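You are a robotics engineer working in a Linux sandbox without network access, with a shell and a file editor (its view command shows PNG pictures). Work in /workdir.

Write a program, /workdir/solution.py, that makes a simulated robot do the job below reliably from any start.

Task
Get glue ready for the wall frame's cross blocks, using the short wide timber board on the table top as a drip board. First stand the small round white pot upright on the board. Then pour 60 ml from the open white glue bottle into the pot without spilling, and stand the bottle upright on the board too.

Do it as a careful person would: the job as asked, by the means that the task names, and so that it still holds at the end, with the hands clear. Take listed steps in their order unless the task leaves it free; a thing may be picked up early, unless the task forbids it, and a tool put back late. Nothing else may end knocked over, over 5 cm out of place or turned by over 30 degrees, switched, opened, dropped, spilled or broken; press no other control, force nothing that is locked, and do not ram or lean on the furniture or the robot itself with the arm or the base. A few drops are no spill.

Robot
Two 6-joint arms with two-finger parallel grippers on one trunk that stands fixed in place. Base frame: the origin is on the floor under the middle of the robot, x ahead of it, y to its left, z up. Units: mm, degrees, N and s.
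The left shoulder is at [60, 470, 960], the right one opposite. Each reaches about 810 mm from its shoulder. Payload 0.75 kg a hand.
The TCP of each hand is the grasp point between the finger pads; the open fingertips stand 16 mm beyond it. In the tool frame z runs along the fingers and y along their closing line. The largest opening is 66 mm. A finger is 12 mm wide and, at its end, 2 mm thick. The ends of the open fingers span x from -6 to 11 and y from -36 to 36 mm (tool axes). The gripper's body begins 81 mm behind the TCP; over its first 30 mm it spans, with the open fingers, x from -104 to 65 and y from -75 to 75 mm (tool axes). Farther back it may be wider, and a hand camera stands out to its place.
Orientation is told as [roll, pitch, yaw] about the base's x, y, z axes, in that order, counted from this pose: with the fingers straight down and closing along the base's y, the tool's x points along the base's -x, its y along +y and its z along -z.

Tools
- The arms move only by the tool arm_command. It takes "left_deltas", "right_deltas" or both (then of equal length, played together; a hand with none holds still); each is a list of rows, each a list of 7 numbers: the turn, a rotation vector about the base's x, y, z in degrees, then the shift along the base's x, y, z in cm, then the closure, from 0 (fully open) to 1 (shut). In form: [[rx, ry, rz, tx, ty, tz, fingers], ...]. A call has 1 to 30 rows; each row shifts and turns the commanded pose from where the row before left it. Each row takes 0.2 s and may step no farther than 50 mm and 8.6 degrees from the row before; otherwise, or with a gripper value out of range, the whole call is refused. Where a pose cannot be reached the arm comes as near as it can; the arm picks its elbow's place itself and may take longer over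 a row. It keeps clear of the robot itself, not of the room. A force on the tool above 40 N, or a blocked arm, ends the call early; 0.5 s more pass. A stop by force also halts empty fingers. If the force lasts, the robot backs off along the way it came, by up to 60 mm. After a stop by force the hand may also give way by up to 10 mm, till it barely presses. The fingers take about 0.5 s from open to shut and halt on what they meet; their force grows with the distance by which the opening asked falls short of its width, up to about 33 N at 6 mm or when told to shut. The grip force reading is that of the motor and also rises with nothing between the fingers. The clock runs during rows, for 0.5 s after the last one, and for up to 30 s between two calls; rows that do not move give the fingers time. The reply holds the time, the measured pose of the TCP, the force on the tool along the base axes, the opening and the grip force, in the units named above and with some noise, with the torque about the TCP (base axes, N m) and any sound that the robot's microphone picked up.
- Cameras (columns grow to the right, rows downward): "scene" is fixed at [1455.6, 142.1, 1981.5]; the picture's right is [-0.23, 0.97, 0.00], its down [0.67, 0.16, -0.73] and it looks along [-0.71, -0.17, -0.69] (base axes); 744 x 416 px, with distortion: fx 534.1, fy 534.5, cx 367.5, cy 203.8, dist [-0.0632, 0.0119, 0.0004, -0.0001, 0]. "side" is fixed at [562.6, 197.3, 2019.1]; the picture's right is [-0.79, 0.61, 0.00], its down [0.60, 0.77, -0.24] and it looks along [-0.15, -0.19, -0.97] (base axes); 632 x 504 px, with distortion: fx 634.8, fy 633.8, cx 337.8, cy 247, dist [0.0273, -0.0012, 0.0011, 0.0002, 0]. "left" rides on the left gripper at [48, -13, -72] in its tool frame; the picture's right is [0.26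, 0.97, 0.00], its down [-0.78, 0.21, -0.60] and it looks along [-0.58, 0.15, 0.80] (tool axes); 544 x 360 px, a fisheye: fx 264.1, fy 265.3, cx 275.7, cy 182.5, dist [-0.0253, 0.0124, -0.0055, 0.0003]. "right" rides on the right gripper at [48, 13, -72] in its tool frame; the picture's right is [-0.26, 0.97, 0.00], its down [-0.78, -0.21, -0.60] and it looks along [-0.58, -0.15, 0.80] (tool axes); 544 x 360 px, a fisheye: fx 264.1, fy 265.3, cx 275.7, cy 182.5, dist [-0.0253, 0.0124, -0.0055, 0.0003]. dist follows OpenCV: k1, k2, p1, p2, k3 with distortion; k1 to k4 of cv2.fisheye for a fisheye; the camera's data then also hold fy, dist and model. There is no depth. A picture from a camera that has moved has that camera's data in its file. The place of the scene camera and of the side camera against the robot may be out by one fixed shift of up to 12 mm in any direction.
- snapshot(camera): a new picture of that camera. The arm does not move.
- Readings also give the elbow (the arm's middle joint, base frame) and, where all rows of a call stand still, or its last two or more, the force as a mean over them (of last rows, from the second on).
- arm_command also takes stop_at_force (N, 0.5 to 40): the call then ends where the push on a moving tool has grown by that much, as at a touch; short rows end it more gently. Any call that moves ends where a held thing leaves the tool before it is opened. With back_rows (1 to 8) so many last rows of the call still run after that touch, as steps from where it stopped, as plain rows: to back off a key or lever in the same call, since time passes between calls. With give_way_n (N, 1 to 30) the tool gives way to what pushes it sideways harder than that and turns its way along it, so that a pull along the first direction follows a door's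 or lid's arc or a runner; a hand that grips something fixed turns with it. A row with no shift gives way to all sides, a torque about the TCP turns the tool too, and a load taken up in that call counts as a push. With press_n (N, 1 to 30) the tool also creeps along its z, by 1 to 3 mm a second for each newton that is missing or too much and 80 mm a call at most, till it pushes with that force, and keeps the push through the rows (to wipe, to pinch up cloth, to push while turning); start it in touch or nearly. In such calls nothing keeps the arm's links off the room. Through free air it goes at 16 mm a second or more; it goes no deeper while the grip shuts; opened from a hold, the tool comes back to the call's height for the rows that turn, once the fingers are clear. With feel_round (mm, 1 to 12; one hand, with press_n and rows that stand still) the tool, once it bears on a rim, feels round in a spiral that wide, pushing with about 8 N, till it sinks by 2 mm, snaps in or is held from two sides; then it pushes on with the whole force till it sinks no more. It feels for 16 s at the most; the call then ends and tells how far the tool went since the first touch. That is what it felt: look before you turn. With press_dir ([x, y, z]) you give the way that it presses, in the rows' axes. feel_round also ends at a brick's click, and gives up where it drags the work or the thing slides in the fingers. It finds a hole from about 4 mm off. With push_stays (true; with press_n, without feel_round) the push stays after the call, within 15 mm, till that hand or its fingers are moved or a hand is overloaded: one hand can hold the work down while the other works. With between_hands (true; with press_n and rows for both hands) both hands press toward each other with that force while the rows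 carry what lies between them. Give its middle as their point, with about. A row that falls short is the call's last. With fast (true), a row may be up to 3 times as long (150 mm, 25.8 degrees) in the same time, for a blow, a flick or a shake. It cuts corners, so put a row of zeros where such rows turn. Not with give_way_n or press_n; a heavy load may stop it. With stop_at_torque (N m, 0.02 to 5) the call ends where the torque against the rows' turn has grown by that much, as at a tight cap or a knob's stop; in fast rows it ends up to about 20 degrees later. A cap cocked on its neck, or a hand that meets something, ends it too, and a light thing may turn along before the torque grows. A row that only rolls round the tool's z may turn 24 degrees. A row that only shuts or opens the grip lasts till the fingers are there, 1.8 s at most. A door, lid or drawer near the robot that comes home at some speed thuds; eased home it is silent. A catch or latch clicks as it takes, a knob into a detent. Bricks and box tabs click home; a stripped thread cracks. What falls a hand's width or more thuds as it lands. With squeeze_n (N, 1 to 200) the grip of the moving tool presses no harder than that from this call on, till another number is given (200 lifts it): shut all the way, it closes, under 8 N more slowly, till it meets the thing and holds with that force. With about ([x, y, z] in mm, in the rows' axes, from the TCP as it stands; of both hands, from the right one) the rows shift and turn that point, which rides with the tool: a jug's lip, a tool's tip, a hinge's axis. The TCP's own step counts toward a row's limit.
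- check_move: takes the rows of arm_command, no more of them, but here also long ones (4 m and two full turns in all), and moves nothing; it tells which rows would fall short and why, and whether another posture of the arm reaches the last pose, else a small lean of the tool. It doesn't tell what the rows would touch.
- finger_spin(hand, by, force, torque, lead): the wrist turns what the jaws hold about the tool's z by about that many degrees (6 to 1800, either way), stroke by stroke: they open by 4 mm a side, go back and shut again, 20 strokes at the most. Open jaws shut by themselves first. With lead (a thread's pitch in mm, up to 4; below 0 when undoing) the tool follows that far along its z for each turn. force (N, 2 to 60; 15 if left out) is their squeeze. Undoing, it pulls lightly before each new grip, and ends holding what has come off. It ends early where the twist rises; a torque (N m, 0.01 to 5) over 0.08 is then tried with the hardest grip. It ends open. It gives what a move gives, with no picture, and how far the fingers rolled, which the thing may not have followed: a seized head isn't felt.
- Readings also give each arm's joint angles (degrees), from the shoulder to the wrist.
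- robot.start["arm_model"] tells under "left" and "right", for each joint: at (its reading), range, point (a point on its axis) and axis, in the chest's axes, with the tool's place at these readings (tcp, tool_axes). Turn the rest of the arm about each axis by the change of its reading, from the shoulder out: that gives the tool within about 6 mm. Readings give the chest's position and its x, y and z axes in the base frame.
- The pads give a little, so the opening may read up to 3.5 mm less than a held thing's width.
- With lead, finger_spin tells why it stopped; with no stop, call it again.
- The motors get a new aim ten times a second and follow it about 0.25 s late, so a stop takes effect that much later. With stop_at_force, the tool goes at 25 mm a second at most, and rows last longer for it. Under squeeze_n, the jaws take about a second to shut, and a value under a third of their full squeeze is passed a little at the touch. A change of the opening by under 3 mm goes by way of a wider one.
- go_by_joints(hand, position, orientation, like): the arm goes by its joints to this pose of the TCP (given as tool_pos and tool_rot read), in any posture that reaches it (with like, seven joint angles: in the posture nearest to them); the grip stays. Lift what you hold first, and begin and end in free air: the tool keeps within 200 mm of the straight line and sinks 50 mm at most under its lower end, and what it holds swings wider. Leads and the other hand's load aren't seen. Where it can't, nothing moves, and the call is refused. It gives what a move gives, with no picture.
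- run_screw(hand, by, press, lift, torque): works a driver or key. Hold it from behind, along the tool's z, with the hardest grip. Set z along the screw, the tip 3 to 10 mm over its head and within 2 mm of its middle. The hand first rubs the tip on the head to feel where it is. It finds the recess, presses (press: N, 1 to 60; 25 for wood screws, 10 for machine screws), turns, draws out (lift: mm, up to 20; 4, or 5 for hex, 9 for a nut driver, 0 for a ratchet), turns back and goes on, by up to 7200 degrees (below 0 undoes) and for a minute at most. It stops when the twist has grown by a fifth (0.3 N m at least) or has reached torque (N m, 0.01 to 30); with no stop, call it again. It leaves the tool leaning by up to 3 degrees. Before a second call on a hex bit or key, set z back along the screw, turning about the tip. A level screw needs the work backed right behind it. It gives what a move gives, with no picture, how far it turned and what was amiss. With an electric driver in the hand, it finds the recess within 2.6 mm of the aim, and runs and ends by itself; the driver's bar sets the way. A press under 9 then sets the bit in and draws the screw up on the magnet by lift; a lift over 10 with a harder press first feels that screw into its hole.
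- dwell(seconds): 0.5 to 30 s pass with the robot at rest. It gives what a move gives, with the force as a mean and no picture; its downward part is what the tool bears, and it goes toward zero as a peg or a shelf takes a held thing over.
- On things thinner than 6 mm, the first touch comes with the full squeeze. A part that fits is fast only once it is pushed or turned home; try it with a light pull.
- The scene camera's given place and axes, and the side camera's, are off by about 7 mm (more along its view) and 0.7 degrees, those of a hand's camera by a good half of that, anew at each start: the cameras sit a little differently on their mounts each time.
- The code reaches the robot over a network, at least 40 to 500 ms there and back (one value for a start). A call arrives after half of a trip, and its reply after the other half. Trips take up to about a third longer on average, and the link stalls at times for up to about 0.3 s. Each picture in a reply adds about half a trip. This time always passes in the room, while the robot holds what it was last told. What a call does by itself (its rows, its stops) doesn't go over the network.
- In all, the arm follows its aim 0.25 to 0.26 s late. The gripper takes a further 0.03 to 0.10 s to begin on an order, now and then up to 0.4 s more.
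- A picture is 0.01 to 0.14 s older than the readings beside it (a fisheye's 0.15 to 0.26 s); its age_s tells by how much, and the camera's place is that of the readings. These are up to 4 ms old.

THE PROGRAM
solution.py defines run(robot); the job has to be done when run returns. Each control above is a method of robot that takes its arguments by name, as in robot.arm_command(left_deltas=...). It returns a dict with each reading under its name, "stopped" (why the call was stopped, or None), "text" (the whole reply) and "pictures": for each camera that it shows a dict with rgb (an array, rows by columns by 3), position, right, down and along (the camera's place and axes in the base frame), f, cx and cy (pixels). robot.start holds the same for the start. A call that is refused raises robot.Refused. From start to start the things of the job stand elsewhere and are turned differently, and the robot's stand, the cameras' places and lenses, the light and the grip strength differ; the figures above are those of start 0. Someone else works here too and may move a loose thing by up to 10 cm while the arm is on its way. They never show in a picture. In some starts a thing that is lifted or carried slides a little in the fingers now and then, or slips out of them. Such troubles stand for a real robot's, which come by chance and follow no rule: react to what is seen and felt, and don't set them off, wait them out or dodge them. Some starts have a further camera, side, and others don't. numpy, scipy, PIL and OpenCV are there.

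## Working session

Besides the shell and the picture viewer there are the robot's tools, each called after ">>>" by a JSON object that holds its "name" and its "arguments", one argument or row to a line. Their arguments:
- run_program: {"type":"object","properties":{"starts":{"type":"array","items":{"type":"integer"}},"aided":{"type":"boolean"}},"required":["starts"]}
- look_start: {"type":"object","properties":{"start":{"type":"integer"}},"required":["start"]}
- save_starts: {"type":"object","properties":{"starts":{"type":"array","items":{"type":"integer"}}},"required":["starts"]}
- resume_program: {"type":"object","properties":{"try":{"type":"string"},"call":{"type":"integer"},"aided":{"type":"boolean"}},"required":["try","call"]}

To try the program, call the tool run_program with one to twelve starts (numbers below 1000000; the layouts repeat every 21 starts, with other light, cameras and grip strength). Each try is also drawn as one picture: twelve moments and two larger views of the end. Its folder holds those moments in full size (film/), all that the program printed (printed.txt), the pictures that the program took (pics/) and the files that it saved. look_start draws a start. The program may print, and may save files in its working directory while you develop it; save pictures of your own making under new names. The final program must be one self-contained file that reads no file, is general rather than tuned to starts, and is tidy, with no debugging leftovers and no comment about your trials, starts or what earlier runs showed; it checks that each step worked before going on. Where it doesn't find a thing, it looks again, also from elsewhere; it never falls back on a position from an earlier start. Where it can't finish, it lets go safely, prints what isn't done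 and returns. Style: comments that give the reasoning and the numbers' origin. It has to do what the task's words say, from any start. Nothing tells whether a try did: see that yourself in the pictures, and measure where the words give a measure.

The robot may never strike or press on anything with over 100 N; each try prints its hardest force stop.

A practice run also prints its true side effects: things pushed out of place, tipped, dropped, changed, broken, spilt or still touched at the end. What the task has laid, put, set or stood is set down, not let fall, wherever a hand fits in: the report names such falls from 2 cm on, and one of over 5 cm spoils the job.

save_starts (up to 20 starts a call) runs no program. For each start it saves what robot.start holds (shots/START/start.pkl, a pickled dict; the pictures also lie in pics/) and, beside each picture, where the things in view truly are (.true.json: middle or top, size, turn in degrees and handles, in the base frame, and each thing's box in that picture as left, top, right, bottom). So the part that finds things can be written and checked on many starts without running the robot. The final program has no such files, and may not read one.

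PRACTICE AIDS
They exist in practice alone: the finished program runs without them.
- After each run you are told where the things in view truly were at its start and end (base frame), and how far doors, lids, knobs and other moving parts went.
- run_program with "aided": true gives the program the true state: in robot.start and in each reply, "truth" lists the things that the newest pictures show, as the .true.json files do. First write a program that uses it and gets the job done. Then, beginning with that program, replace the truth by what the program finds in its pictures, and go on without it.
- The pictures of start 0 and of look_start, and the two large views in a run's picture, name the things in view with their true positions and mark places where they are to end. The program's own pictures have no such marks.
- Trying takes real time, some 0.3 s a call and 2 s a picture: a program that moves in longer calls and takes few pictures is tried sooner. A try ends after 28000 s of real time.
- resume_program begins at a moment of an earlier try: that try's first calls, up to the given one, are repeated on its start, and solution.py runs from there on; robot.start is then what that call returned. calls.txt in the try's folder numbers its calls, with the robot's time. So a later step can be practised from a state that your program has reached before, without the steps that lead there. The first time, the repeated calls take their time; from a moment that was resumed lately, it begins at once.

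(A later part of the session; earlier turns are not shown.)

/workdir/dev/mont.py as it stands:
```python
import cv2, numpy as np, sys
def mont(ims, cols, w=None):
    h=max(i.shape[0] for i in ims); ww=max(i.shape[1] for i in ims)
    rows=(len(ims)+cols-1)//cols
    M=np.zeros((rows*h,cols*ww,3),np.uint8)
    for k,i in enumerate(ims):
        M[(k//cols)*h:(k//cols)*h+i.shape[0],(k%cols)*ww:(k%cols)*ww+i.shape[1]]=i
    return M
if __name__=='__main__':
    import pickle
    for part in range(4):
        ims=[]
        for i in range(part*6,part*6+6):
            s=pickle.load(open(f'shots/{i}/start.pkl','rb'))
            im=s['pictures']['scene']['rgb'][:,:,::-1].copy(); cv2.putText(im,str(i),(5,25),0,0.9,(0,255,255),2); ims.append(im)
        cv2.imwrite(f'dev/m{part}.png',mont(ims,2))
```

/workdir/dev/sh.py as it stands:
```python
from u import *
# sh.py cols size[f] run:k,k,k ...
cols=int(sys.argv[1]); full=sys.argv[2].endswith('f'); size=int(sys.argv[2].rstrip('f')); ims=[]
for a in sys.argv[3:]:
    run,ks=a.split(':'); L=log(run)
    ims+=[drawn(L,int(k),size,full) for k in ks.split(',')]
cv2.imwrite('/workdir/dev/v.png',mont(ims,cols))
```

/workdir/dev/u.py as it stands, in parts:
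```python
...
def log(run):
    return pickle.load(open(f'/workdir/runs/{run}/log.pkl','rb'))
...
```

>>> {"name": "run_program", "arguments": {
  "starts": [248,249,250,251,252,253,254,255,256,257,258,259],
  "aided": true
}}

```text
start 248: the program ran to its end; ended at 288 s after 155 calls; force stops 0; side effects: none; picture: runs/049_start248/film.png
truly, at the start (base frame, mm): glue pot middle [651.0, -305.0, 923.0], turned 30.0 degrees; dusty timber offcut middle [561.0, -66.0, 919.0], turned 175.0 degrees; glue bottle middle [589.0, 314.0, 984.0], turned -172.0 degrees
truly, at the end (base frame, mm): glue pot middle [586.0, -64.0, 961.0], turned 44.0 degrees; dusty timber offcut middle [561.0, -66.0, 919.0], turned 175.0 degrees; glue bottle middle [476.0, -75.0, 1022.0], turned 148.0 degrees
truly, parts that move: clamp screw turns from 0 (shut) to 5400 (open) degrees: 0 at the start, 0 to 0 on the way, 0 at the end; clamp pad slides from 0 (shut) to 60 (open) mm: 0 at the start, 0 to 0 on the way, 0 at the end
Done: pot and bottle stand on the board, with 59 ml of glue in the pot.

start 249: the program ran to its end; ended at 215 s after 152 calls; force stops 0; side effects: none; picture: runs/049_start249/film.png
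truly, at the start (base frame, mm): glue pot middle [519.0, -379.0, 923.0], turned -30.0 degrees; dusty timber offcut middle [519.0, -163.0, 919.0], turned 91.0 degrees; glue bottle middle [593.0, 222.0, 984.0], turned 107.0 degrees
truly, at the end (base frame, mm): glue pot middle [505.0, -146.0, 961.0], turned -10.0 degrees; dusty timber offcut middle [519.0, -163.0, 919.0], turned 91.0 degrees; glue bottle middle [541.0, -72.0, 1022.0], turned 146.0 degrees
truly, parts that move: clamp screw turns from 0 (shut) to 5400 (open) degrees: 0 at the start, 0 to 0 on the way, 0 at the end; clamp pad slides from 0 (shut) to 60 (open) mm: 0 at the start, 0 to 0 on the way, 0 at the end
Done: pot and bottle stand on the board, with 59 ml of glue in the pot.

start 250: the program ran to its end; ended at 219 s after 166 calls; force stops 0; side effects: none; picture: runs/049_start250/film.png
truly, at the start (base frame, mm): glue pot middle [618.0, -230.0, 923.0], turned -2.0 degrees; dusty timber offcut middle [590.0, 118.0, 919.0], turned -90.0 degrees; glue bottle middle [648.0, 389.0, 984.0], turned -30.0 degrees
truly, at the end (base frame, mm): glue pot middle [575.0, 42.0, 961.0], turned -13.0 degrees; dusty timber offcut middle [590.0, 118.0, 919.0], turned -90.0 degrees; glue bottle middle [595.0, 160.0, 1022.0], turned -11.0 degrees
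truly, parts that move: clamp screw turns from 0 (shut) to 5400 (open) degrees: 0 at the start, 0 to 0 on the way, 0 at the end; clamp pad slides from 0 (shut) to 60 (open) mm: 0 at the start, 0 to 0 on the way, 0 at the end
Done: pot and bottle stand on the board, with 59 ml of glue in the pot.

start 251: the program ran to its end; ended at 262 s after 172 calls; force stops 0; side effects: none; picture: runs/049_start251/film.png
truly, at the start (base frame, mm): glue pot middle [586.0, -166.0, 923.0], turned 166.0 degrees; dusty timber offcut middle [624.0, 96.0, 919.0], turned -162.0 degrees; glue bottle middle [616.0, 274.0, 984.0], turned 138.0 degrees
truly, at the end (base frame, mm): glue pot middle [550.0, 48.0, 961.0], turned -166.0 degrees; dusty timber offcut middle [624.0, 96.0, 919.0], turned -162.0 degrees; glue bottle middle [650.0, 109.0, 1022.0], turned 170.0 degrees
truly, parts that move: clamp screw turns from 0 (shut) to 5400 (open) degrees: 0 at the start, 0 to 0 on the way, 0 at the end; clamp pad slides from 0 (shut) to 60 (open) mm: 0 at the start, 0 to 0 on the way, 0 at the end
Done: pot and bottle stand on the board, with 61 ml of glue in the pot.

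start 252: the program ran to its end; ended at 780 s after 462 calls; force stops 0; side effects: none; picture: runs/049_start252/film.png
truly, at the start (base frame, mm): glue pot middle [571.0, -217.0, 923.0], turned -109.0 degrees; dusty timber offcut middle [592.0, 133.0, 919.0], turned 16.0 degrees; glue bottle middle [527.0, 301.0, 984.0], turned 109.0 degrees
truly, at the end (base frame, mm): glue pot middle [511.0, 100.0, 961.0], turned -98.0 degrees; dusty timber offcut middle [592.0, 133.0, 919.0], turned 16.0 degrees; glue bottle middle [643.0, 147.0, 1022.0], turned 169.0 degrees
truly, parts that move: clamp screw turns from 0 (shut) to 5400 (open) degrees: 0 at the start, 0 to 0 on the way, 0 at the end; clamp pad slides from 0 (shut) to 60 (open) mm: 0 at the start, 0 to 0 on the way, 0 at the end
Trouble: the bottle has slid in the fingers.
Trouble: the bottle has slid in the fingers.
Trouble: the bottle has slid in the fingers.
Trouble: the bottle's mouth cannot be seen over the pot.
Trouble: the bottle's mouth cannot be seen over the pot.
Trouble: the bottle has slid in the fingers.
Done: pot and bottle stand on the board, with 59 ml of glue in the pot.

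start 253: the program ran to its end; ended at 281 s after 175 calls; force stops 0; side effects: none; picture: runs/049_start253/film.png
truly, at the start (base frame, mm): glue pot middle [628.0, -324.0, 923.0], turned 37.0 degrees; dusty timber offcut middle [568.0, -49.0, 919.0], turned -20.0 degrees; glue bottle middle [527.0, 220.0, 984.0], turned -114.0 degrees
truly, at the end (base frame, mm): glue pot middle [590.0, -59.0, 961.0], turned 27.0 degrees; dusty timber offcut middle [568.0, -49.0, 919.0], turned -20.0 degrees; glue bottle middle [486.0, -38.0, 1022.0], turned -45.0 degrees
truly, parts that move: clamp screw turns from 0 (shut) to 5400 (open) degrees: 0 at the start, 0 to 0 on the way, 0 at the end; clamp pad slides from 0 (shut) to 60 (open) mm: 0 at the start, 0 to 0 on the way, 0 at the end
Trouble: the pot is not where it was.
Done: pot and bottle stand on the board, with 60 ml of glue in the pot.

start 254: the program ran to its end; ended at 265 s after 167 calls; force stops 0; side effects: none; picture: runs/049_start254/film.png
truly, at the start (base frame, mm): glue pot middle [588.0, -177.0, 923.0], turned -85.0 degrees; dusty timber offcut middle [527.0, 65.0, 919.0], turned 98.0 degrees; glue bottle middle [593.0, 402.0, 984.0], turned -72.0 degrees
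truly, at the end (base frame, mm): glue pot middle [535.0, -5.0, 961.0], turned -71.0 degrees; dusty timber offcut middle [527.0, 65.0, 919.0], turned 98.0 degrees; glue bottle middle [522.0, 115.0, 1022.0], turned -18.0 degrees
truly, parts that move: clamp screw turns from 0 (shut) to 5400 (open) degrees: 0 at the start, 0 to 0 on the way, 0 at the end; clamp pad slides from 0 (shut) to 60 (open) mm: 0 at the start, 0 to 0 on the way, 0 at the end
Done: pot and bottle stand on the board, with 60 ml of glue in the pot.

start 255: the program ran to its end; ended at 268 s after 171 calls; force stops 0; side effects: none; picture: runs/049_start255/film.png
truly, at the start (base frame, mm): glue pot middle [535.0, -322.0, 923.0], turned -22.0 degrees; dusty timber offcut middle [556.0, -82.0, 919.0], turned 1.0 degrees; glue bottle middle [591.0, 192.0, 984.0], turned -28.0 degrees
truly, at the end (base frame, mm): glue pot middle [483.0, -75.0, 961.0], turned -3.0 degrees; dusty timber offcut middle [556.0, -82.0, 919.0], turned 1.0 degrees; glue bottle middle [585.0, -64.0, 1022.0], turned -61.0 degrees
truly, parts that move: clamp screw turns from 0 (shut) to 5400 (open) degrees: 0 at the start, 0 to 0 on the way, 0 at the end; clamp pad slides from 0 (shut) to 60 (open) mm: 0 at the start, 0 to 0 on the way, 0 at the end
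Done: pot and bottle stand on the board, with 59 ml of glue in the pot.

start 256: the program ran to its end; ended at 310 s after 190 calls; force stops 0; side effects: none; picture: runs/049_start256/film.png
truly, at the start (base frame, mm): glue pot middle [595.0, -335.0, 923.0], turned -48.0 degrees; dusty timber offcut middle [595.0, 101.0, 919.0], turned -163.0 degrees; glue bottle middle [615.0, 271.0, 984.0], turned -170.0 degrees
truly, at the end (base frame, mm): glue pot middle [523.0, 69.0, 961.0], turned -44.0 degrees; dusty timber offcut middle [595.0, 101.0, 919.0], turned -163.0 degrees; glue bottle middle [652.0, 122.0, 1022.0], turned 139.0 degrees
truly, parts that move: clamp screw turns from 0 (shut) to 5400 (open) degrees: 0 at the start, 0 to 0 on the way, 0 at the end; clamp pad slides from 0 (shut) to 60 (open) mm: 0 at the start, 0 to 0 on the way, 0 at the end
Trouble: the pot is not where it was.
Done: pot and bottle stand on the board, with 60 ml of glue in the pot.

start 257: the program ran to its end; ended at 278 s after 190 calls; force stops 0; side effects: none; picture: runs/049_start257/film.png
truly, at the start (base frame, mm): glue pot middle [693.0, -114.0, 923.0], turned -175.0 degrees; dusty timber offcut middle [540.0, 72.0, 919.0], turned -90.0 degrees; glue bottle middle [571.0, 257.0, 984.0], turned -83.0 degrees
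truly, at the end (base frame, mm): glue pot middle [535.0, 25.0, 961.0], turned -123.0 degrees; dusty timber offcut middle [540.0, 72.0, 919.0], turned -90.0 degrees; glue bottle middle [542.0, 141.0, 1022.0], turned -16.0 degrees
truly, parts that move: clamp screw turns from 0 (shut) to 5400 (open) degrees: 0 at the start, 0 to 0 on the way, 0 at the end; clamp pad slides from 0 (shut) to 60 (open) mm: 0 at the start, 0 to 0 on the way, 0 at the end
Trouble: the pot is not where it was.
Done: pot and bottle stand on the board, with 60 ml of glue in the pot.

start 258: the program ran to its end; ended at 244 s after 150 calls; force stops 0; side effects: none; picture: runs/049_start258/film.png
truly, at the start (base frame, mm): glue pot middle [536.0, -396.0, 923.0], turned 151.0 degrees; dusty timber offcut middle [463.0, -222.0, 919.0], turned 3.0 degrees; glue bottle middle [523.0, 10.0, 984.0], turned 130.0 degrees; paint brush middle [685.0, -393.0, 907.0], turned -55.0 degrees
truly, at the end (base frame, mm): glue pot middle [388.0, -215.0, 961.0], turned 169.0 degrees; dusty timber offcut middle [463.0, -222.0, 919.0], turned 3.0 degrees; glue bottle middle [471.0, -203.0, 1022.0], turned 110.0 degrees
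truly, parts that move: clamp screw turns from 0 (shut) to 5400 (open) degrees: 0 at the start, 0 to 0 on the way, 0 at the end; clamp pad slides from 0 (shut) to 60 (open) mm: 0 at the start, 0 to 0 on the way, 0 at the end
Done: pot and bottle stand on the board, with 59 ml of glue in the pot.

start 259: the program ran to its end; ended at 227 s after 170 calls; force stops 0; side effects: none; picture: runs/049_start259/film.png
truly, at the start (base frame, mm): glue pot middle [510.0, -261.0, 923.0], turned 148.0 degrees; dusty timber offcut middle [568.0, -67.0, 919.0], turned -155.0 degrees; glue bottle middle [584.0, 279.0, 984.0], turned -62.0 degrees
truly, at the end (base frame, mm): glue pot middle [513.0, -82.0, 961.0], turned 150.0 degrees; dusty timber offcut middle [568.0, -67.0, 919.0], turned -155.0 degrees; glue bottle middle [604.0, -32.0, 1022.0], turned -45.0 degrees
truly, parts that move: clamp screw turns from 0 (shut) to 5400 (open) degrees: 0 at the start, 0 to 0 on the way, 0 at the end; clamp pad slides from 0 (shut) to 60 (open) mm: 0 at the start, 0 to 0 on the way, 0 at the end
Done: pot and bottle stand on the board, with 60 ml of glue in the pot.
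```

```bash
cd /workdir/dev && grep -v "update pot\|pulse" ../runs/049_start252/notes.txt | cut -c1-190 | sed -n 14,150p
```

```text
[43] width 5.4
[45] set_down [-44.  355.3   6.9] lean 4.25 5 slant 15.0 error [ 1.3 25.   3.5] margin 63.76 stretch 566.09
[51] update board #11 q 0.46 err [ -6.7 -15.5  -0.4] yaw -0.84 tilt [0. 0.]
[51] held 0,0 pot #11 q 0.46 err [-1.5 -6.  29.4] yaw  tilt [ 8.8 -2.9]
[51] set_down [  2.5  24.5 -12.5] lean 22.77 24 slant 25.0 error [-8.8 -9.8 10.8] margin 58.04 stretch 578.57
[52] update board #12 q 0.45 err [ -6.6 -15.6  -0.2] yaw -0.84 tilt [0. 0.]
[52] held 0,0 pot #12 q 0.51 err [ 1.  -5.1 33.7] yaw  tilt [0.3 0.1]
[52] set_down [ 2.  -1.5 -1.6] lean 25.18 26 slant 25.0 error [-9.3 -8.9 11.7] margin 58.03 stretch 578.31
[57] touch at 1.52 7.08 [-0.  -0.1 -0.2 -0.1 -0.3 -0.2]
[62] update board #13 q 0.45 err [ -6.4 -15.7  -0.2] yaw -0.86 tilt [ 0. -0.]
[62] ranged 16.5 0.45
[62] on board pot #13 q 0.46 err [ -0.5 -16.8  10.2] yaw  tilt [1.1 1.3]
[62] STANDS pot spare 12.98 true margin 49.0
[65] inspect [0.52, 0.52, 0.52] bottle #14 q 0.41 err [-6.5 -7.5 -7.8] yaw 0.42 tilt [ 2.2 -1.9]
[65] aim [ -8.2 -18.5  -1.1]
[65] plan bottle [  0.5 289.4  25. ]
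[89] update bottle #15 q 0.48 err [-6.2 -6.7 -8.2] yaw -9.16 tilt [ 2.6 -1.9]
[92] update bottle #16 q 0.44 err [ -4.1 -16.    0.9] yaw -9.65 tilt [-0.5 -0.4]
[96] width 40.3
[96] collar -3.0 1.0 0.8
[98] collar 19.0 1.0 0.78
[98] TROUBLE the bottle has slid in the fingers
[108] touch at 27.4 6.24 [-0.2 -0.1 -0.  -0.9 -0.1  0.3]
[136] located board [ -5.7 -15.4   0. ] [0.44, 0.44, 0.19, 0.49, 0.48]
[136] located pot [ -5.8 -14.3   0. ] [0.78, 0.78, 0.85, 0.84]
[136] located bottle [ -6.1 -15.2   0. ] [0.29, 0.35]
[148] inspect [0.46, 0.46, 0.46, 0.46] board #21 q 0.48 err [-6.6 -2.4 -6.7] yaw 0.2 tilt [3.6 2.5]
[148] ranged 14.52 0.53
[148] aim [ 24.4 -22.8  20.3]
[152] inspect [0.4, 0.4, 0.4] board #22 q 0.48 err [ -6.9 -16.   -2.5] yaw 0.33 tilt [ 0.3 -0.3]
[152] ranged 15.88 0.52
[152] aim [ 3.9 -2.1 -2.6]
[152] on board pot #22 q 0.52 err [ -0.3 -13.7  10.6] yaw  tilt [-1.2  0.9]
[152] STANDS pot spare 14.0 true margin 49.0
[162] inspect [0.51, 0.51, 0.51] bottle #23 q 0.41 err [-7.  -6.1 -8.2] yaw 0.02 tilt [ 1.8 -2.1]
[162] aim [ -7.6 -21.6  -2.2]
[162] plan bottle [  0.5 291.   25. ]
[190] update bottle #24 q 0.46 err [-6.9 -6.5 -9. ] yaw -3.75 tilt [ 2.4 -1.7]
[192] update bottle #25 q 0.45 err [ -5.9 -12.5   0.9] yaw -4.08 tilt [ 0.4 -0.5]
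[196] width 41.8
[196] collar 1.0 0.0 0.79
[198] collar 33.0 1.0 0.77
[198] TROUBLE the bottle has slid in the fingers
[207] touch at 40.6 10.17 [-0.3 -0.5  0.1 -0.5  0.3 -0.2]
[230] located board [ -5.7 -15.4   0. ] [0.44, 0.44, 0.17, 0.48, 0.48]
[230] located pot [ -5.8 -14.3   0. ] [0.78, 0.78, 0.85, 0.85]
[230] located bottle [ -5.8 -14.9   0. ] [0.29, 0.35]
[243] inspect [0.47, 0.47, 0.47, 0.47] board #30 q 0.49 err [-6.9 -3.1 -7.4] yaw 0.12 tilt [3.8 2.4]
[243] ranged 14.43 0.53
[243] aim [ 18.  -33.6  22.6]
[246] inspect [0.41, 0.41, 0.41] board #31 q 0.48 err [ -6.2 -15.3  -0.7] yaw 0.36 tilt [ 0.1 -0.1]
[246] ranged 16.25 0.51
[246] aim [ 8.1 -3.  -2.2]
[246] on board pot #31 q 0.52 err [ -0.7 -13.1  10.9] yaw  tilt [-1.3  0.8]
[246] STANDS pot spare 13.68 true margin 49.0
[256] inspect [0.51, 0.51, 0.51] bottle #32 q 0.4 err [-6.8 -6.1 -7.1] yaw -0.38 tilt [ 2.2 -2. ]
[256] aim [-13.8 -22.8  -3.2]
[268] inspect [0.54, 0.54, 0.53] bottle #33 q 0.42 err [ -5.8 -14.9   0.7] yaw -1.55 tilt [-0.  -0.1]
[268] aim [ 2.  -3.2 -0.8]
[268] plan bottle [  0.5 -66.5  25. ]
[291] update bottle #34 q 0.45 err [-6.2 -6.7 -9.5] yaw -7.36 tilt [ 2.4 -1.8]
[295] update bottle #35 q 0.42 err [ -5.2 -13.8   2.9] yaw -7.82 tilt [ 0.1 -0.4]
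[299] width 41.3
[299] collar 0.0 1.0 0.79
[301] collar 29.0 0.0 0.79
[301] TROUBLE the bottle has slid in the fingers
[310] touch at 32.4 8.76 [ 0.1 -0.5  0.3 -0.9  0.2  0.2]
[334] located board [ -5.6 -15.3   0. ] [0.44, 0.44, 0.17, 0.49, 0.49]
[334] located pot [ -5.8 -14.3   0. ] [0.78, 0.78, 0.85, 0.85]
[334] located bottle [ -5.5 -16.1   0. ] [0.31, 0.34]
[346] inspect [0.46, 0.46, 0.46, 0.46] board #40 q 0.49 err [-6.4 -3.  -7.7] yaw 0.29 tilt [3.5 2.6]
[346] ranged 15.56 0.52
[346] aim [ 21.7 -22.3  19.2]
[350] inspect [0.4, 0.4, 0.4] board #41 q 0.49 err [ -6.9 -16.2  -2.3] yaw 0.22 tilt [ 0.3 -0.5]
[350] ranged 16.29 0.52
[350] aim [ 6.9  3.3 -1.7]
[350] on board pot #41 q 0.53 err [  0.7 -12.7  10.7] yaw  tilt [-1.3  1.1]
[350] STANDS pot spare 13.84 true margin 49.0
[359] inspect [0.51, 0.5, 0.5] bottle #42 q 0.4 err [-6.3 -6.4 -8.3] yaw 0.08 tilt [ 1.8 -2.1]
[359] aim [-11.1 -19.8  -3.1]
[359] plan bottle [  0.5 294.1  25. ]
[382] update bottle #43 q 0.47 err [-6.1 -7.6 -6.5] yaw -7.63 tilt [ 3.3 -1.3]
[384] update bottle #44 q 0.43 err [ -4.1 -16.   -0.2] yaw -8.09 tilt [-0.5 -0.9]
[388] width 41.1
[388] collar -2.0 1.0 0.79
[390] collar 0.0 1.0 0.8
[393] inspect [0.81, 0.81] pot #47 q 0.56 err [ 3.7 -2.7  4.5] yaw  tilt [2.5 3.7]
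[393] aim [16.4 -8.5 12.8]
[396] inspect [0.83, 0.83] pot #48 q 0.57 err [ -5.7 -12.7   2.5] yaw  tilt [-0.1  0.1]
[396] aim [ 6.8  0.2 -2.3]
[396] collar 0.0 1.0 0.8
[402] collar 2.0 1.0 0.79
[408] collar -4.0 -7.0 0.32
[408] held 0,-6 bottle #52 q 0.26 err [23.4 50.3 33.6] yaw -0.0 tilt [-2.8  0.6]
[408] roll 62.0 tilt 51.17 47 mouth [-7.4 13.4  0. ] error [-9.9  1.6  0.3] str 453.29 ml 0.0
[411] collar -3.0 0.0 0.34
[411] held 0,-6 bottle #54 q 0.26 err [25.5 48.4 26.4] yaw -1.9 tilt [-3.6 -1.1]
[411] roll 62.0 tilt 48.84 48 mouth [2.3 3.8 0. ] error [-7.9  2.5 -3.6] str 462.18 ml 0.0
[414] collar -3.0 0.0 0.34
[414] held 0,-6 bottle #56 q 0.35 err [29.6 47.8 24.4] yaw 0.38 tilt [-0.4  0.8]
[414] roll 68.0 tilt 53.25 53 mouth [ 1.6 -0.2  0. ] error [-8.1  2.7 -3.6] str 465.98 ml 0.0
[417] collar -3.0 0.0 0.4
[417] held 0,-6 bottle #58 q 0.28 err [29.5 50.9 25. ] yaw 3.72 tilt [-2.7  3.1]
[417] roll 74.0 tilt 54.74 57 mouth [-2.9  5.8  0. ] error [-13.9   6.9  -4.8] str 465.08 ml 0.0
[420] collar -10.0 -1.0 0.26
[420] held 0,-6 bottle #60 q 0.27 err [26.5 51.5 21.4] yaw 2.83 tilt [2.2 4.9]
[420] roll 80.0 tilt 58.68 61 mouth [ 0.8 -0.5  0. ] error [-16.7   7.8  -4.6] str 472.25 ml 0.0
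[423] collar -10.0 -1.0 0.26
[423] held 0,-6 bottle #62 q 0.34 err [38.9 38.7 17.4] yaw -2.95 tilt [-0.1  0.2]
[423] roll 86.0 tilt 60.95 66 mouth [-1.1 -1.3  0. ] error [-12.   -0.6  -5.2] str 472.63 ml 0.0
[426] collar -10.0 -1.0 0.26
[426] held 0,-6 bottle #64 q 0.35 err [42.1 51.5 14.5] yaw -2.76 tilt [ 4.1 -1.3]
[426] roll 86.0 tilt 64.8 66 mouth [3.6 9.  0. ] error [-8.5 11.9 -6.8] str 475.05 ml 0.0
[428] collar -10.0 -1.0 0.25
[428] held 0,0 bottle #66 q 0.42 err [46.3 51.  25.2] yaw -1.13 tilt [-1.4 -4. ]
[428] roll 88.31 tilt 68.42 68 mouth [ 0.2 -3.3  0. ] error [-6.9  8.2 -3.3] str 478.52 ml 0.0
[430] collar -10.0 -1.0 0.26
[430] held 0,0 bottle #68 q 0.43 err [49.4 50.9 27.8] yaw 0.43 tilt [-0.  -0.1]
[430] roll 90.62 tilt 69.54 69 mouth [ 0.4 -0.7  0. ] error [-6.8  9.1 -3. ] str 478.15 ml 0.0
[432] collar -10.0 -1.0 0.27
[432] held 0,0 bottle #70 q 0.43 err [51.3 51.3 28.3] yaw -0.01 tilt [0.4 0.1]
[432] roll 92.92 tilt 72.15 71 mouth [0.  1.4 0. ] error [-6.6  9.6 -2.8] str 477.49 ml 0.0
[434] collar -10.0 -1.0 0.27
[434] held 0,0 bottle #72 q 0.45 err [51.3 51.3 30.2] yaw -0.18 tilt [-0.5 -0.3]
[434] roll 95.23 tilt 73.06 73 mouth [ 0.1 -0.3  0. ] error [-6.5  8.9 -2.3] str 479.05 ml 0.0
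[436] collar -10.0 -1.0 0.26
[436] held 0,0 bottle #74 q 0.43 err [54.5 51.2 30. ] yaw -0.63 tilt [-0.1 -0.3]
[436] roll 97.54 tilt 75.16 74 mouth [0.1 0.4 0. ] error [-5.5  9.8 -2. ] str 480.33 ml 0.0
[438] collar -10.0 -1.0 0.27
[438] held 0,0 bottle #76 q 0.45 err [55.4 50.9 30.3] yaw 0.15 tilt [0.4 0.3]
[438] roll 99.85 tilt 77.25 76 mouth [-0.   0.2  0. ] error [-5.8  9.6 -2.2] str 481.85 ml 0.0
[440] collar -10.0 -1.0 0.27
[440] held 0,0 bottle #78 q 0.44 err [56.7 50.6 30.8] yaw 0.1 tilt [-0.4 -0.5]
[440] roll 102.15 tilt 78.69 78 mouth [ 0.8 -0.8  0. ] error [-5.2  9.6 -1.9] str 484.37 ml 0.0
[441] collar -10.0 -1.0 0.27
[441] held 0,0 bottle #80 q 0.43 err [57.2 50.7 31.1] yaw 0.43 tilt [0.6 0.5]
[441] roll 102.15 tilt 78.94 78 mouth [ 1.  -0.8  0. ] error [-5.3  9.8 -2.1] str 484.35 ml 0.0
```

```bash
cd /workdir/dev && grep -v "update pot\|pulse\|collar -10.0" ../runs/049_start252/notes.txt | awk -F'[][]' '$2>441' | grep -v "located\|inspect\|aim \|ranged\|held 0,0" | cut -c1-170 | head -70; python3 sh.py 4 400 049_start252:52,56,60,74; python3 - <<'E'
from u import *
L=log('049_start252')
for k in (45,46,49,50,51,53,55,57,59,61,65,69,73,77,79):
    s=L['shots'][k]; r=s['r']; t=s['truth']['glue bottle']
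    print(k,s['cam'],r['time'],np.array(r['left_joint angles']),np.array(r['left_tool_rot']),r['left_gripper_width'],r['left_finger_force'],t['tilt'])
E
```

```text
[443] roll 102.15 tilt 78.64 78 mouth [ 0.2 -0.7  0. ] error [-5.   9.8 -2.1] str 483.53 ml 0.0
[445] roll 102.15 tilt 78.42 78 mouth [-0.6 -1.   0. ] error [-5.1  9.3 -1.6] str 483.06 ml 0.0
[453] TROUBLE the bottle's mouth cannot be seen over the pot
[478] on board pot #88 q 0.52 err [ -0.1 -12.6  10.6] yaw  tilt [-1.3  0.9]
[478] STANDS pot spare 14.14 true margin 49.0
[486] collar -9.0 -1.0 0.28
[493] collar -12.0 -2.0 0.24
[498] held 0,-6 bottle #94 q 0.19 err [37.8 25.7 14.6] yaw -4.34 tilt [1.6 5.4]
[498] roll 62.0 tilt 46.73 46 mouth [ 0.2 -2.2  0. ] error [-5.1  9.3 -1.6] str 484.38 ml 0.0
[501] held 0,-6 bottle #96 q 0.18 err [30.1 39.5 20.8] yaw -0.69 tilt [0.1 0.2]
[501] roll 62.0 tilt 47.15 47 mouth [ 0.9 -2.1  0. ] error [-5.1  9.3 -1.6] str 484.16 ml 0.0
[506] held 0,-6 bottle #98 q 0.18 err [29.2 36.9 20.3] yaw 0.22 tilt [-1.   0.4]
[506] roll 62.0 tilt 46.78 46 mouth [0.9 1.2 0. ] error [-5.1  9.3 -1.6] str 482.74 ml 0.0
[509] held 0,-6 bottle #100 q 0.21 err [39.7 25.6 12.1] yaw -3.61 tilt [-0.7  5.2]
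[509] roll 62.0 tilt 47.09 47 mouth [-0.8 -1.   0. ] error [-5.1  9.3 -1.6] str 483.18 ml 0.0
[514] TROUBLE the bottle's mouth cannot be seen over the pot
[540] on board pot #104 q 0.53 err [  0.1 -12.6  10.7] yaw  tilt [-1.3  0.9]
[540] STANDS pot spare 14.18 true margin 49.0
[548] collar -6.0 6.0 0.11
[548] TROUBLE the bottle has slid in the fingers
[560] touch at 22.7 12.11 [ 0.  -0.1 -0.1 -0.6 -0.2  0.2]
[600] on board pot #111 q 0.53 err [ -0.4 -13.3  10.5] yaw  tilt [-1.2  0.8]
[600] STANDS pot spare 14.15 true margin 49.0
[620] plan bottle [  0.5 295.8  25. ]
[641] update bottle #114 q 0.47 err [-5.4 -7.4 -7.9] yaw -6.19 tilt [ 3.  -1.7]
[646] update bottle #115 q 0.43 err [ -5.9 -15.9   0.7] yaw -5.91 tilt [-0.3 -0.5]
[649] width 42.2
[649] collar 0.0 2.0 0.79
[651] collar 0.0 2.0 0.8
[657] collar 0.0 2.0 0.79
[664] collar 0.0 3.0 0.79
[669] collar 0.0 3.0 0.75
[669] roll 62.0 tilt 52.79 52 mouth [-1.1  6.7  0. ] error [-3.3 -8.8 -1.9] str 449.65 ml 0.0
[672] collar 0.0 3.0 0.72
[672] roll 68.0 tilt 57.64 58 mouth [2.2 1.6 0. ] error [-3.5 -5.6 -5.1] str 449.17 ml 0.0
[674] collar 0.0 4.0 0.67
[674] roll 74.0 tilt 63.34 63 mouth [-1.1 -0.8  0. ] error [-3.2 -5.  -5.1] str 449.86 ml 0.0
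[676] collar 0.0 3.0 0.75
[676] roll 80.0 tilt 68.29 68 mouth [ 0.4 -1.5  0. ] error [-3.7 -6.3 -5.1] str 452.74 ml 0.0
[678] collar 0.0 3.0 0.76
[678] roll 86.0 tilt 72.62 72 mouth [ 0.2 -0.5  0. ] error [-3.6 -5.9 -5.2] str 454.92 ml 0.0
[680] collar 0.0 3.0 0.75
[680] roll 88.31 tilt 75.07 75 mouth [0.5 1.  0. ] error [-3.7 -6.2 -5.2] str 455.91 ml 0.0
[682] collar 0.0 3.0 0.75
[682] roll 90.62 tilt 77.18 77 mouth [-0.4  1.   0. ] error [-3.8 -6.4 -5.3] str 457.17 ml 0.0
[683] collar 0.0 3.0 0.75
[683] roll 92.92 tilt 78.68 78 mouth [-0.1 -1.2  0. ] error [-3.7 -6.3 -5.3] str 459.84 ml 0.0
[685] collar 0.0 3.0 0.75
[685] roll 95.23 tilt 81.04 81 mouth [-0.   1.1  0. ] error [-4.  -5.8 -6. ] str 460.63 ml 0.0
[687] collar 0.0 3.0 0.74
[687] roll 97.54 tilt 82.31 82 mouth [0.5 0.4 0. ] error [-3.8 -5.2 -6.7] str 462.81 ml 0.0
[689] collar 0.0 3.0 0.75
[689] roll 99.85 tilt 84.34 84 mouth [ 0.1 -0.   0. ] error [-3.8 -5.2 -6.5] str 465.35 ml 0.0
[690] collar 0.0 2.0 0.74
[690] runs at 102.15 86 ml 1.0
[693] collar 0.0 3.0 0.75
[693] ML 13.29 depth 102.87 mouth [ 7.4 -4.5  0. ]
[700] collar 0.0 3.0 0.75
[700] ML 33.97 depth 105.17 mouth [ 7.2 -4.8  0. ]
[707] collar 0.0 2.0 0.75
[707] ML 43.73 depth 106.37 mouth [ 5.7 -4.8  0. ]
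[714] collar 0.0 2.0 0.75
[714] ML 54.01 depth 107.25 mouth [ 6.2 -4.4  0. ]
[718] collar 0.0 2.0 0.75
[718] ML 54.25 depth 107.31 mouth [ 4.8 -5.3  0. ]
[723] collar 0.0 2.0 0.75
[723] ML 56.02 depth 107.75 mouth [ 5.7 -4.6  0. ]
[728] collar 0.0 2.0 0.75
[728] ML 56.31 depth 107.99 mouth [ 5.7 -4.7  0. ]
[732] collar 0.0 2.0 0.75
45 left 387.8 [  4.8  14.9   0.  108.2 -99.2 -51.3  64.6] [  5.8 -63.4 -70.6] 41.1 32.9 1
46 left 389.9 [   4.8   10.1    0.   102.6 -107.9  -54.1   78.1] [  4.8 -62.9 -70.2] 41.1 32.8 1
49 left 395.6 [   4.8    9.8    0.   102.3 -108.   -54.2   78.2] [  5.6 -63.  -70.9] 41.1 32.9 1
50 left 401.9 [ 34.7   5.9   0.  103.1 -68.2  19.2  76.4] [ -1.6 -64.9 -13.2] 40.5 32.7 3
51 left 407.7 [ 39.9  13.6   0.   94.3 -57.   26.1   6.2] [ 56.4 -24.5 -89.3] 39.7 28.8 47
53 left 410.6 [ 40.4  17.5   0.   91.7 -59.7  25.4   8.7] [ 56.6 -24.2 -90. ] 39.7 28.3 48
55 left 413.9 [ 40.3  18.1   0.   90.6 -58.4  25.4   0.9] [ 57.9 -19.  -93.8] 39.7 28.5 53
57 left 417.1 [ 39.8  18.7   0.   90.8 -59.9  24.6  -4. ] [ 59.1 -13.5 -97.3] 39.3 27.9 57
59 left 420.0 [ 39.8  20.    0.   88.7 -58.1  25.4 -11.5] [ 59.3  -8.5 -99.9] 38.6 33.0 61
61 left 423.2 [ 39.2  20.7   0.   88.5 -59.3  24.1 -17.4] [  60.1   -2.9 -103.7] 38.6 32.7 66
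65 left 428.4 [ 40.1  21.8   0.   86.8 -59.2  25.3 -19.5] [  60.3   -0.9 -104.6] 38.6 32.9 68
69 left 432.1 [ 39.4  21.9   0.   87.  -58.8  24.4 -24.7] [  60.1    3.  -107.2] 38.6 32.8 71
73 left 435.9 [ 39.3  22.5   0.   86.2 -57.3  24.3 -30.4] [  59.6    6.6 -109.6] 38.6 32.2 74
77 left 439.5 [ 39.5  23.2   0.   85.  -57.   25.2 -35. ] [  59.3   10.5 -111.3] 38.6 32.7 78
79 left 441.3 [ 39.5  23.2   0.   85.  -57.4  25.2 -34.9] [  59.4   10.7 -111.4] 38.6 33.1 78
```

View /workdir/dev/v.png

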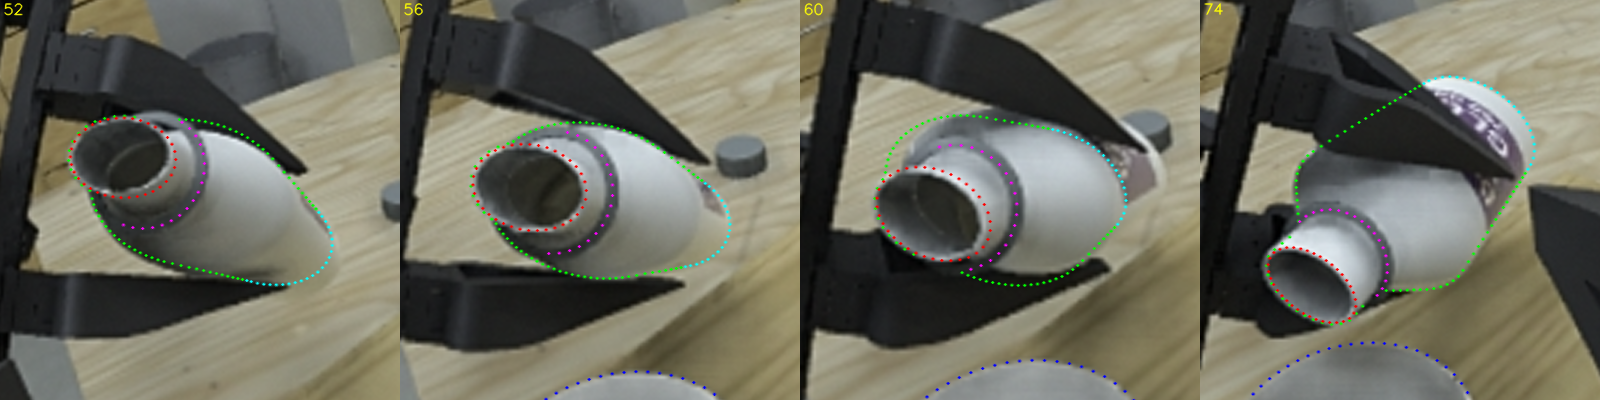

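```bash
cd /workdir/dev && python3 sh.py 3 340f 049_start252:49,50,51,57,59,79,93,105,122
```

```text
(no output)
```

View /workdir/dev/v.png

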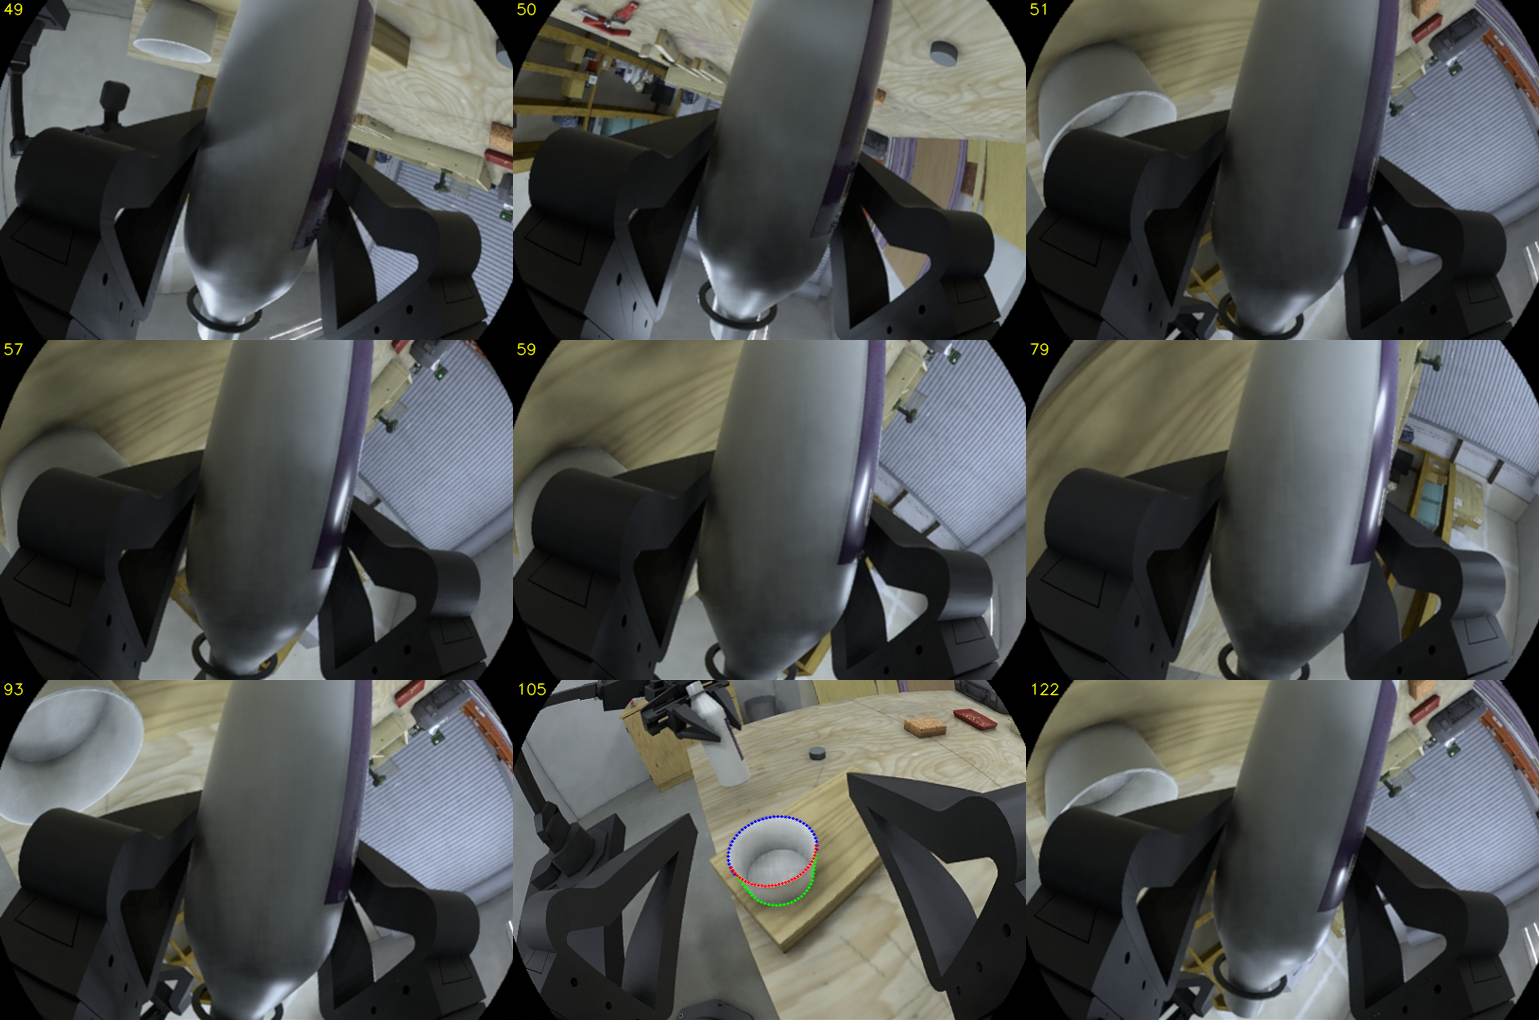

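```bash
cd /workdir/dev && cat > wd.py <<'E'
from u import *
import os
for run in sorted(os.listdir('../runs')):
    if run<'045' or not os.path.exists(f'../runs/{run}/log.pkl'): continue
    L=log(run); segs=[]; cur=None
    for e in L['trace']:
        if e[0]=='play' and e[1]=='left':
            if e[7]:
                if cur is None: cur=[]; segs.append(cur)
                cur.append(e[6]['left_gripper_width'])
            else: cur=None
    N=[e[2] for e in L['trace'] if e[0]=='note']
    lag=[n[1]-n[3] for n in N if n[0]=='roll']; tl=[n[1]-n[4] for n in N if n[0]=='roll']
    col=[n[3] for n in N if n[0]=='collar']
    print(run[4:],' '.join('%.1f>%.1f'%(s[0],min(s)) for s in segs if len(s)>6),'| lag %.0f..%.0f true %.0f..%.0f'%(min(lag),max(lag),min(tl),max(tl)),'| collar lost %d/%d'%(sum(c<=0.45 for c in col),len(col)))
E
python3 wd.py | awk '{printf "%-78s%s", $0, (NR%2?"":"\n")}'
```

```text
start200 41.8>41.2 | lag -1..1 true -1..1 | collar lost 0/19                  start201 42.0>39.1 | lag 0..2 true 0..3 | collar lost 2/23                    
start202 41.2>41.2 | lag 0..1 true 0..2 | collar lost 0/19                    start203 41.6>41.5 | lag 1..3 true 2..3 | collar lost 0/22                    
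start204 40.5>39.3 | lag -0..1 true 0..1 | collar lost 0/21                   start205 40.8>40.7 | lag 7..11 true 8..11 | collar lost 0/25                  
start206 41.0>40.5 | lag 4..5 true 3..5 | collar lost 0/20                    start207 40.0>39.2 | lag 4..5 true 5..6 | collar lost 0/22                    
start208 40.9>40.6 | lag 7..13 true 7..13 | collar lost 25/25                 start209 41.9>41.3 | lag 8..13 true 8..13 | collar lost 0/24                  
start210 42.1>41.8 | lag 10..17 true 11..17 | collar lost 0/25                start211 42.5>42.5 | lag 6..8 true 6..8 | collar lost 0/24                    
start212 40.4>39.8 | lag 7..11 true 8..12 | collar lost 0/25                  start213 40.9>40.6 | lag 6..8 true 7..8 | collar lost 1/29                    
start214 41.1>40.8 | lag 7..14 true 9..15 | collar lost 0/29                  start215 41.4>41.4 | lag 2..5 true 3..5 | collar lost 0/22                    
start216 40.8>40.8 | lag -0..1 true -0..2 | collar lost 0/21                  start217 41.7>41.6 | lag 4..8 true 4..8 | collar lost 0/25                    
start218 42.0>40.4 | lag 3..4 true 2..5 | collar lost 0/24                    start219 41.4>40.8 | lag -3..-2 true -3..-2 | collar lost 0/19                
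start220 40.8>40.6 | lag 2..5 true 2..5 | collar lost 0/25                    start221 41.9>40.6 | lag -2..0 true -2..1 | collar lost 7/23                  
start222 42.0>41.7 | lag 3..5 true 3..5 | collar lost 1/23                    start223 40.6>40.6 | lag 0..2 true 0..2 | collar lost 0/23                    
start224 40.6>40.6 | lag 1..3 true 1..3 | collar lost 0/23                    start225 40.9>40.1 | lag -1..1 true -1..1 | collar lost 0/23                  
start226 40.7>40.6 | lag 6..12 true 7..12 | collar lost 0/27                  start227 40.2>39.9 | lag 2..3 true 2..3 | collar lost 0/18                    
start228 40.8>40.8 | lag 4..7 true 5..7 | collar lost 0/22                    start229 41.7>40.7 | lag 6..10 true 5..10 | collar lost 0/24                  
start230 41.6>40.4 | lag 8..14 true 8..15 | collar lost 25/25                 start231 41.9>41.1 | lag 8..16 true 11..17 | collar lost 0/27                 
start232 42.8>42.7 | lag 5..7 true 5..7 | collar lost 0/24                    start233 41.0>40.8 | lag 6..10 true 7..10 | collar lost 0/25                  
start234 40.6>40.6 | lag 5..7 true 5..7 | collar lost 0/23                    start235 40.9>40.8 | lag 9..15 true 9..16 | collar lost 0/27                  
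start236 41.1>40.6 | lag 4..7 true 4..8 | collar lost 0/24                    start237 40.0>39.6 | lag -0..2 true -0..2 | collar lost 2/24                  
start238 40.9>39.6 | lag 4..8 true 5..9 | collar lost 36/36                   start239 40.5>39.0 | lag 2..5 true 3..6 | collar lost 22/25                   
start240 40.7>40.7 | lag -3..-2 true -3..-2 | collar lost 0/21                start241 40.9>40.7 | lag 3..7 true 3..7 | collar lost 0/24                    
start242 41.0>37.4 | lag -2..-1 true -1..-0 | collar lost 5/21                start243 41.3>41.1 | lag 3..5 true 3..6 | collar lost 0/23                    
start244 40.8>40.5 | lag -0..2 true 0..3 | collar lost 0/23                   start245 41.3>40.8 | lag 2..2 true 1..3 | collar lost 0/23                    
start246 41.4>40.3 | lag 1..2 true 0..3 | collar lost 0/24                    start247 41.9>40.8 | lag 7..19 true 8..19 | collar lost 28/31                 
start248 41.0>40.8 | lag 2..4 true 2..4 | collar lost 0/23                    start249 41.1>41.0 | lag 5..7 true 6..8 | collar lost 0/22                    
start250 41.7>40.9 | lag 6..11 true 6..11 | collar lost 0/26                  start251 42.0>41.6 | lag 8..13 true 8..14 | collar lost 0/26                  
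start252 40.9>40.9 42.6>42.6 42.0>42.0 41.1>36.0 42.2>41.6 | lag 9..25 true 10..24 | collar lost 24/60start253 42.8>42.5 | lag 4..7 true 5..8 | collar lost 0/24                    
start254 40.9>40.7 | lag 8..11 true 8..12 | collar lost 0/25                  start255 41.3>41.3 | lag 7..9 true 7..10 | collar lost 0/24                   
start256 41.4>41.3 | lag 10..16 true 11..17 | collar lost 0/26                start257 41.6>40.6 | lag 4..7 true 3..8 | collar lost 0/24                    
start258 40.9>40.9 | lag 0..1 true 0..2 | collar lost 0/21                    start259 41.1>39.5 | lag 6..11 true 6..11 | collar lost 22/26                 
```

```bash
cd /workdir/dev && cat > wd2.py <<'E'
from u import *
import os
R=[]
for run in sorted(os.listdir('../runs')):
    if run<'030' or not os.path.exists(f'../runs/{run}/log.pkl'): continue
    L=log(run); N=[e[2] for e in L['trace'] if e[0]=='note']
    for a,n in zip(N,N[1:]):
        if n[0]=='roll' and str(a[0]).startswith('held') and n[4]>0: R.append((run,n[1],a[4],n[3]-n[4]))
A=np.array([r[2:] for r in R]); print(len(A))
for lo,hi in ((0,.22),(.22,.27),(.27,.32),(.32,.37),(.37,.42),(.42,1)):
    d=A[(A[:,0]>=lo)&(A[:,0]<hi),1]
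    if len(d): print(lo,hi,len(d),'tilt error sd %.1f  min %.1f max %.1f'%(d.std(),d.min(),d.max()))
E
python3 wd2.py
```

```text
697
0 0.22 4 tilt error sd 0.3  min 0.1 max 0.8
0.22 0.27 3 tilt error sd 2.6  min -2.3 max 4.2
0.27 0.32 2 tilt error sd 1.1  min -2.3 max 0.0
0.32 0.37 35 tilt error sd 1.1  min -5.1 max 2.7
0.37 0.42 157 tilt error sd 0.4  min -1.3 max 1.2
0.42 1 496 tilt error sd 0.4  min -1.6 max 1.5
```

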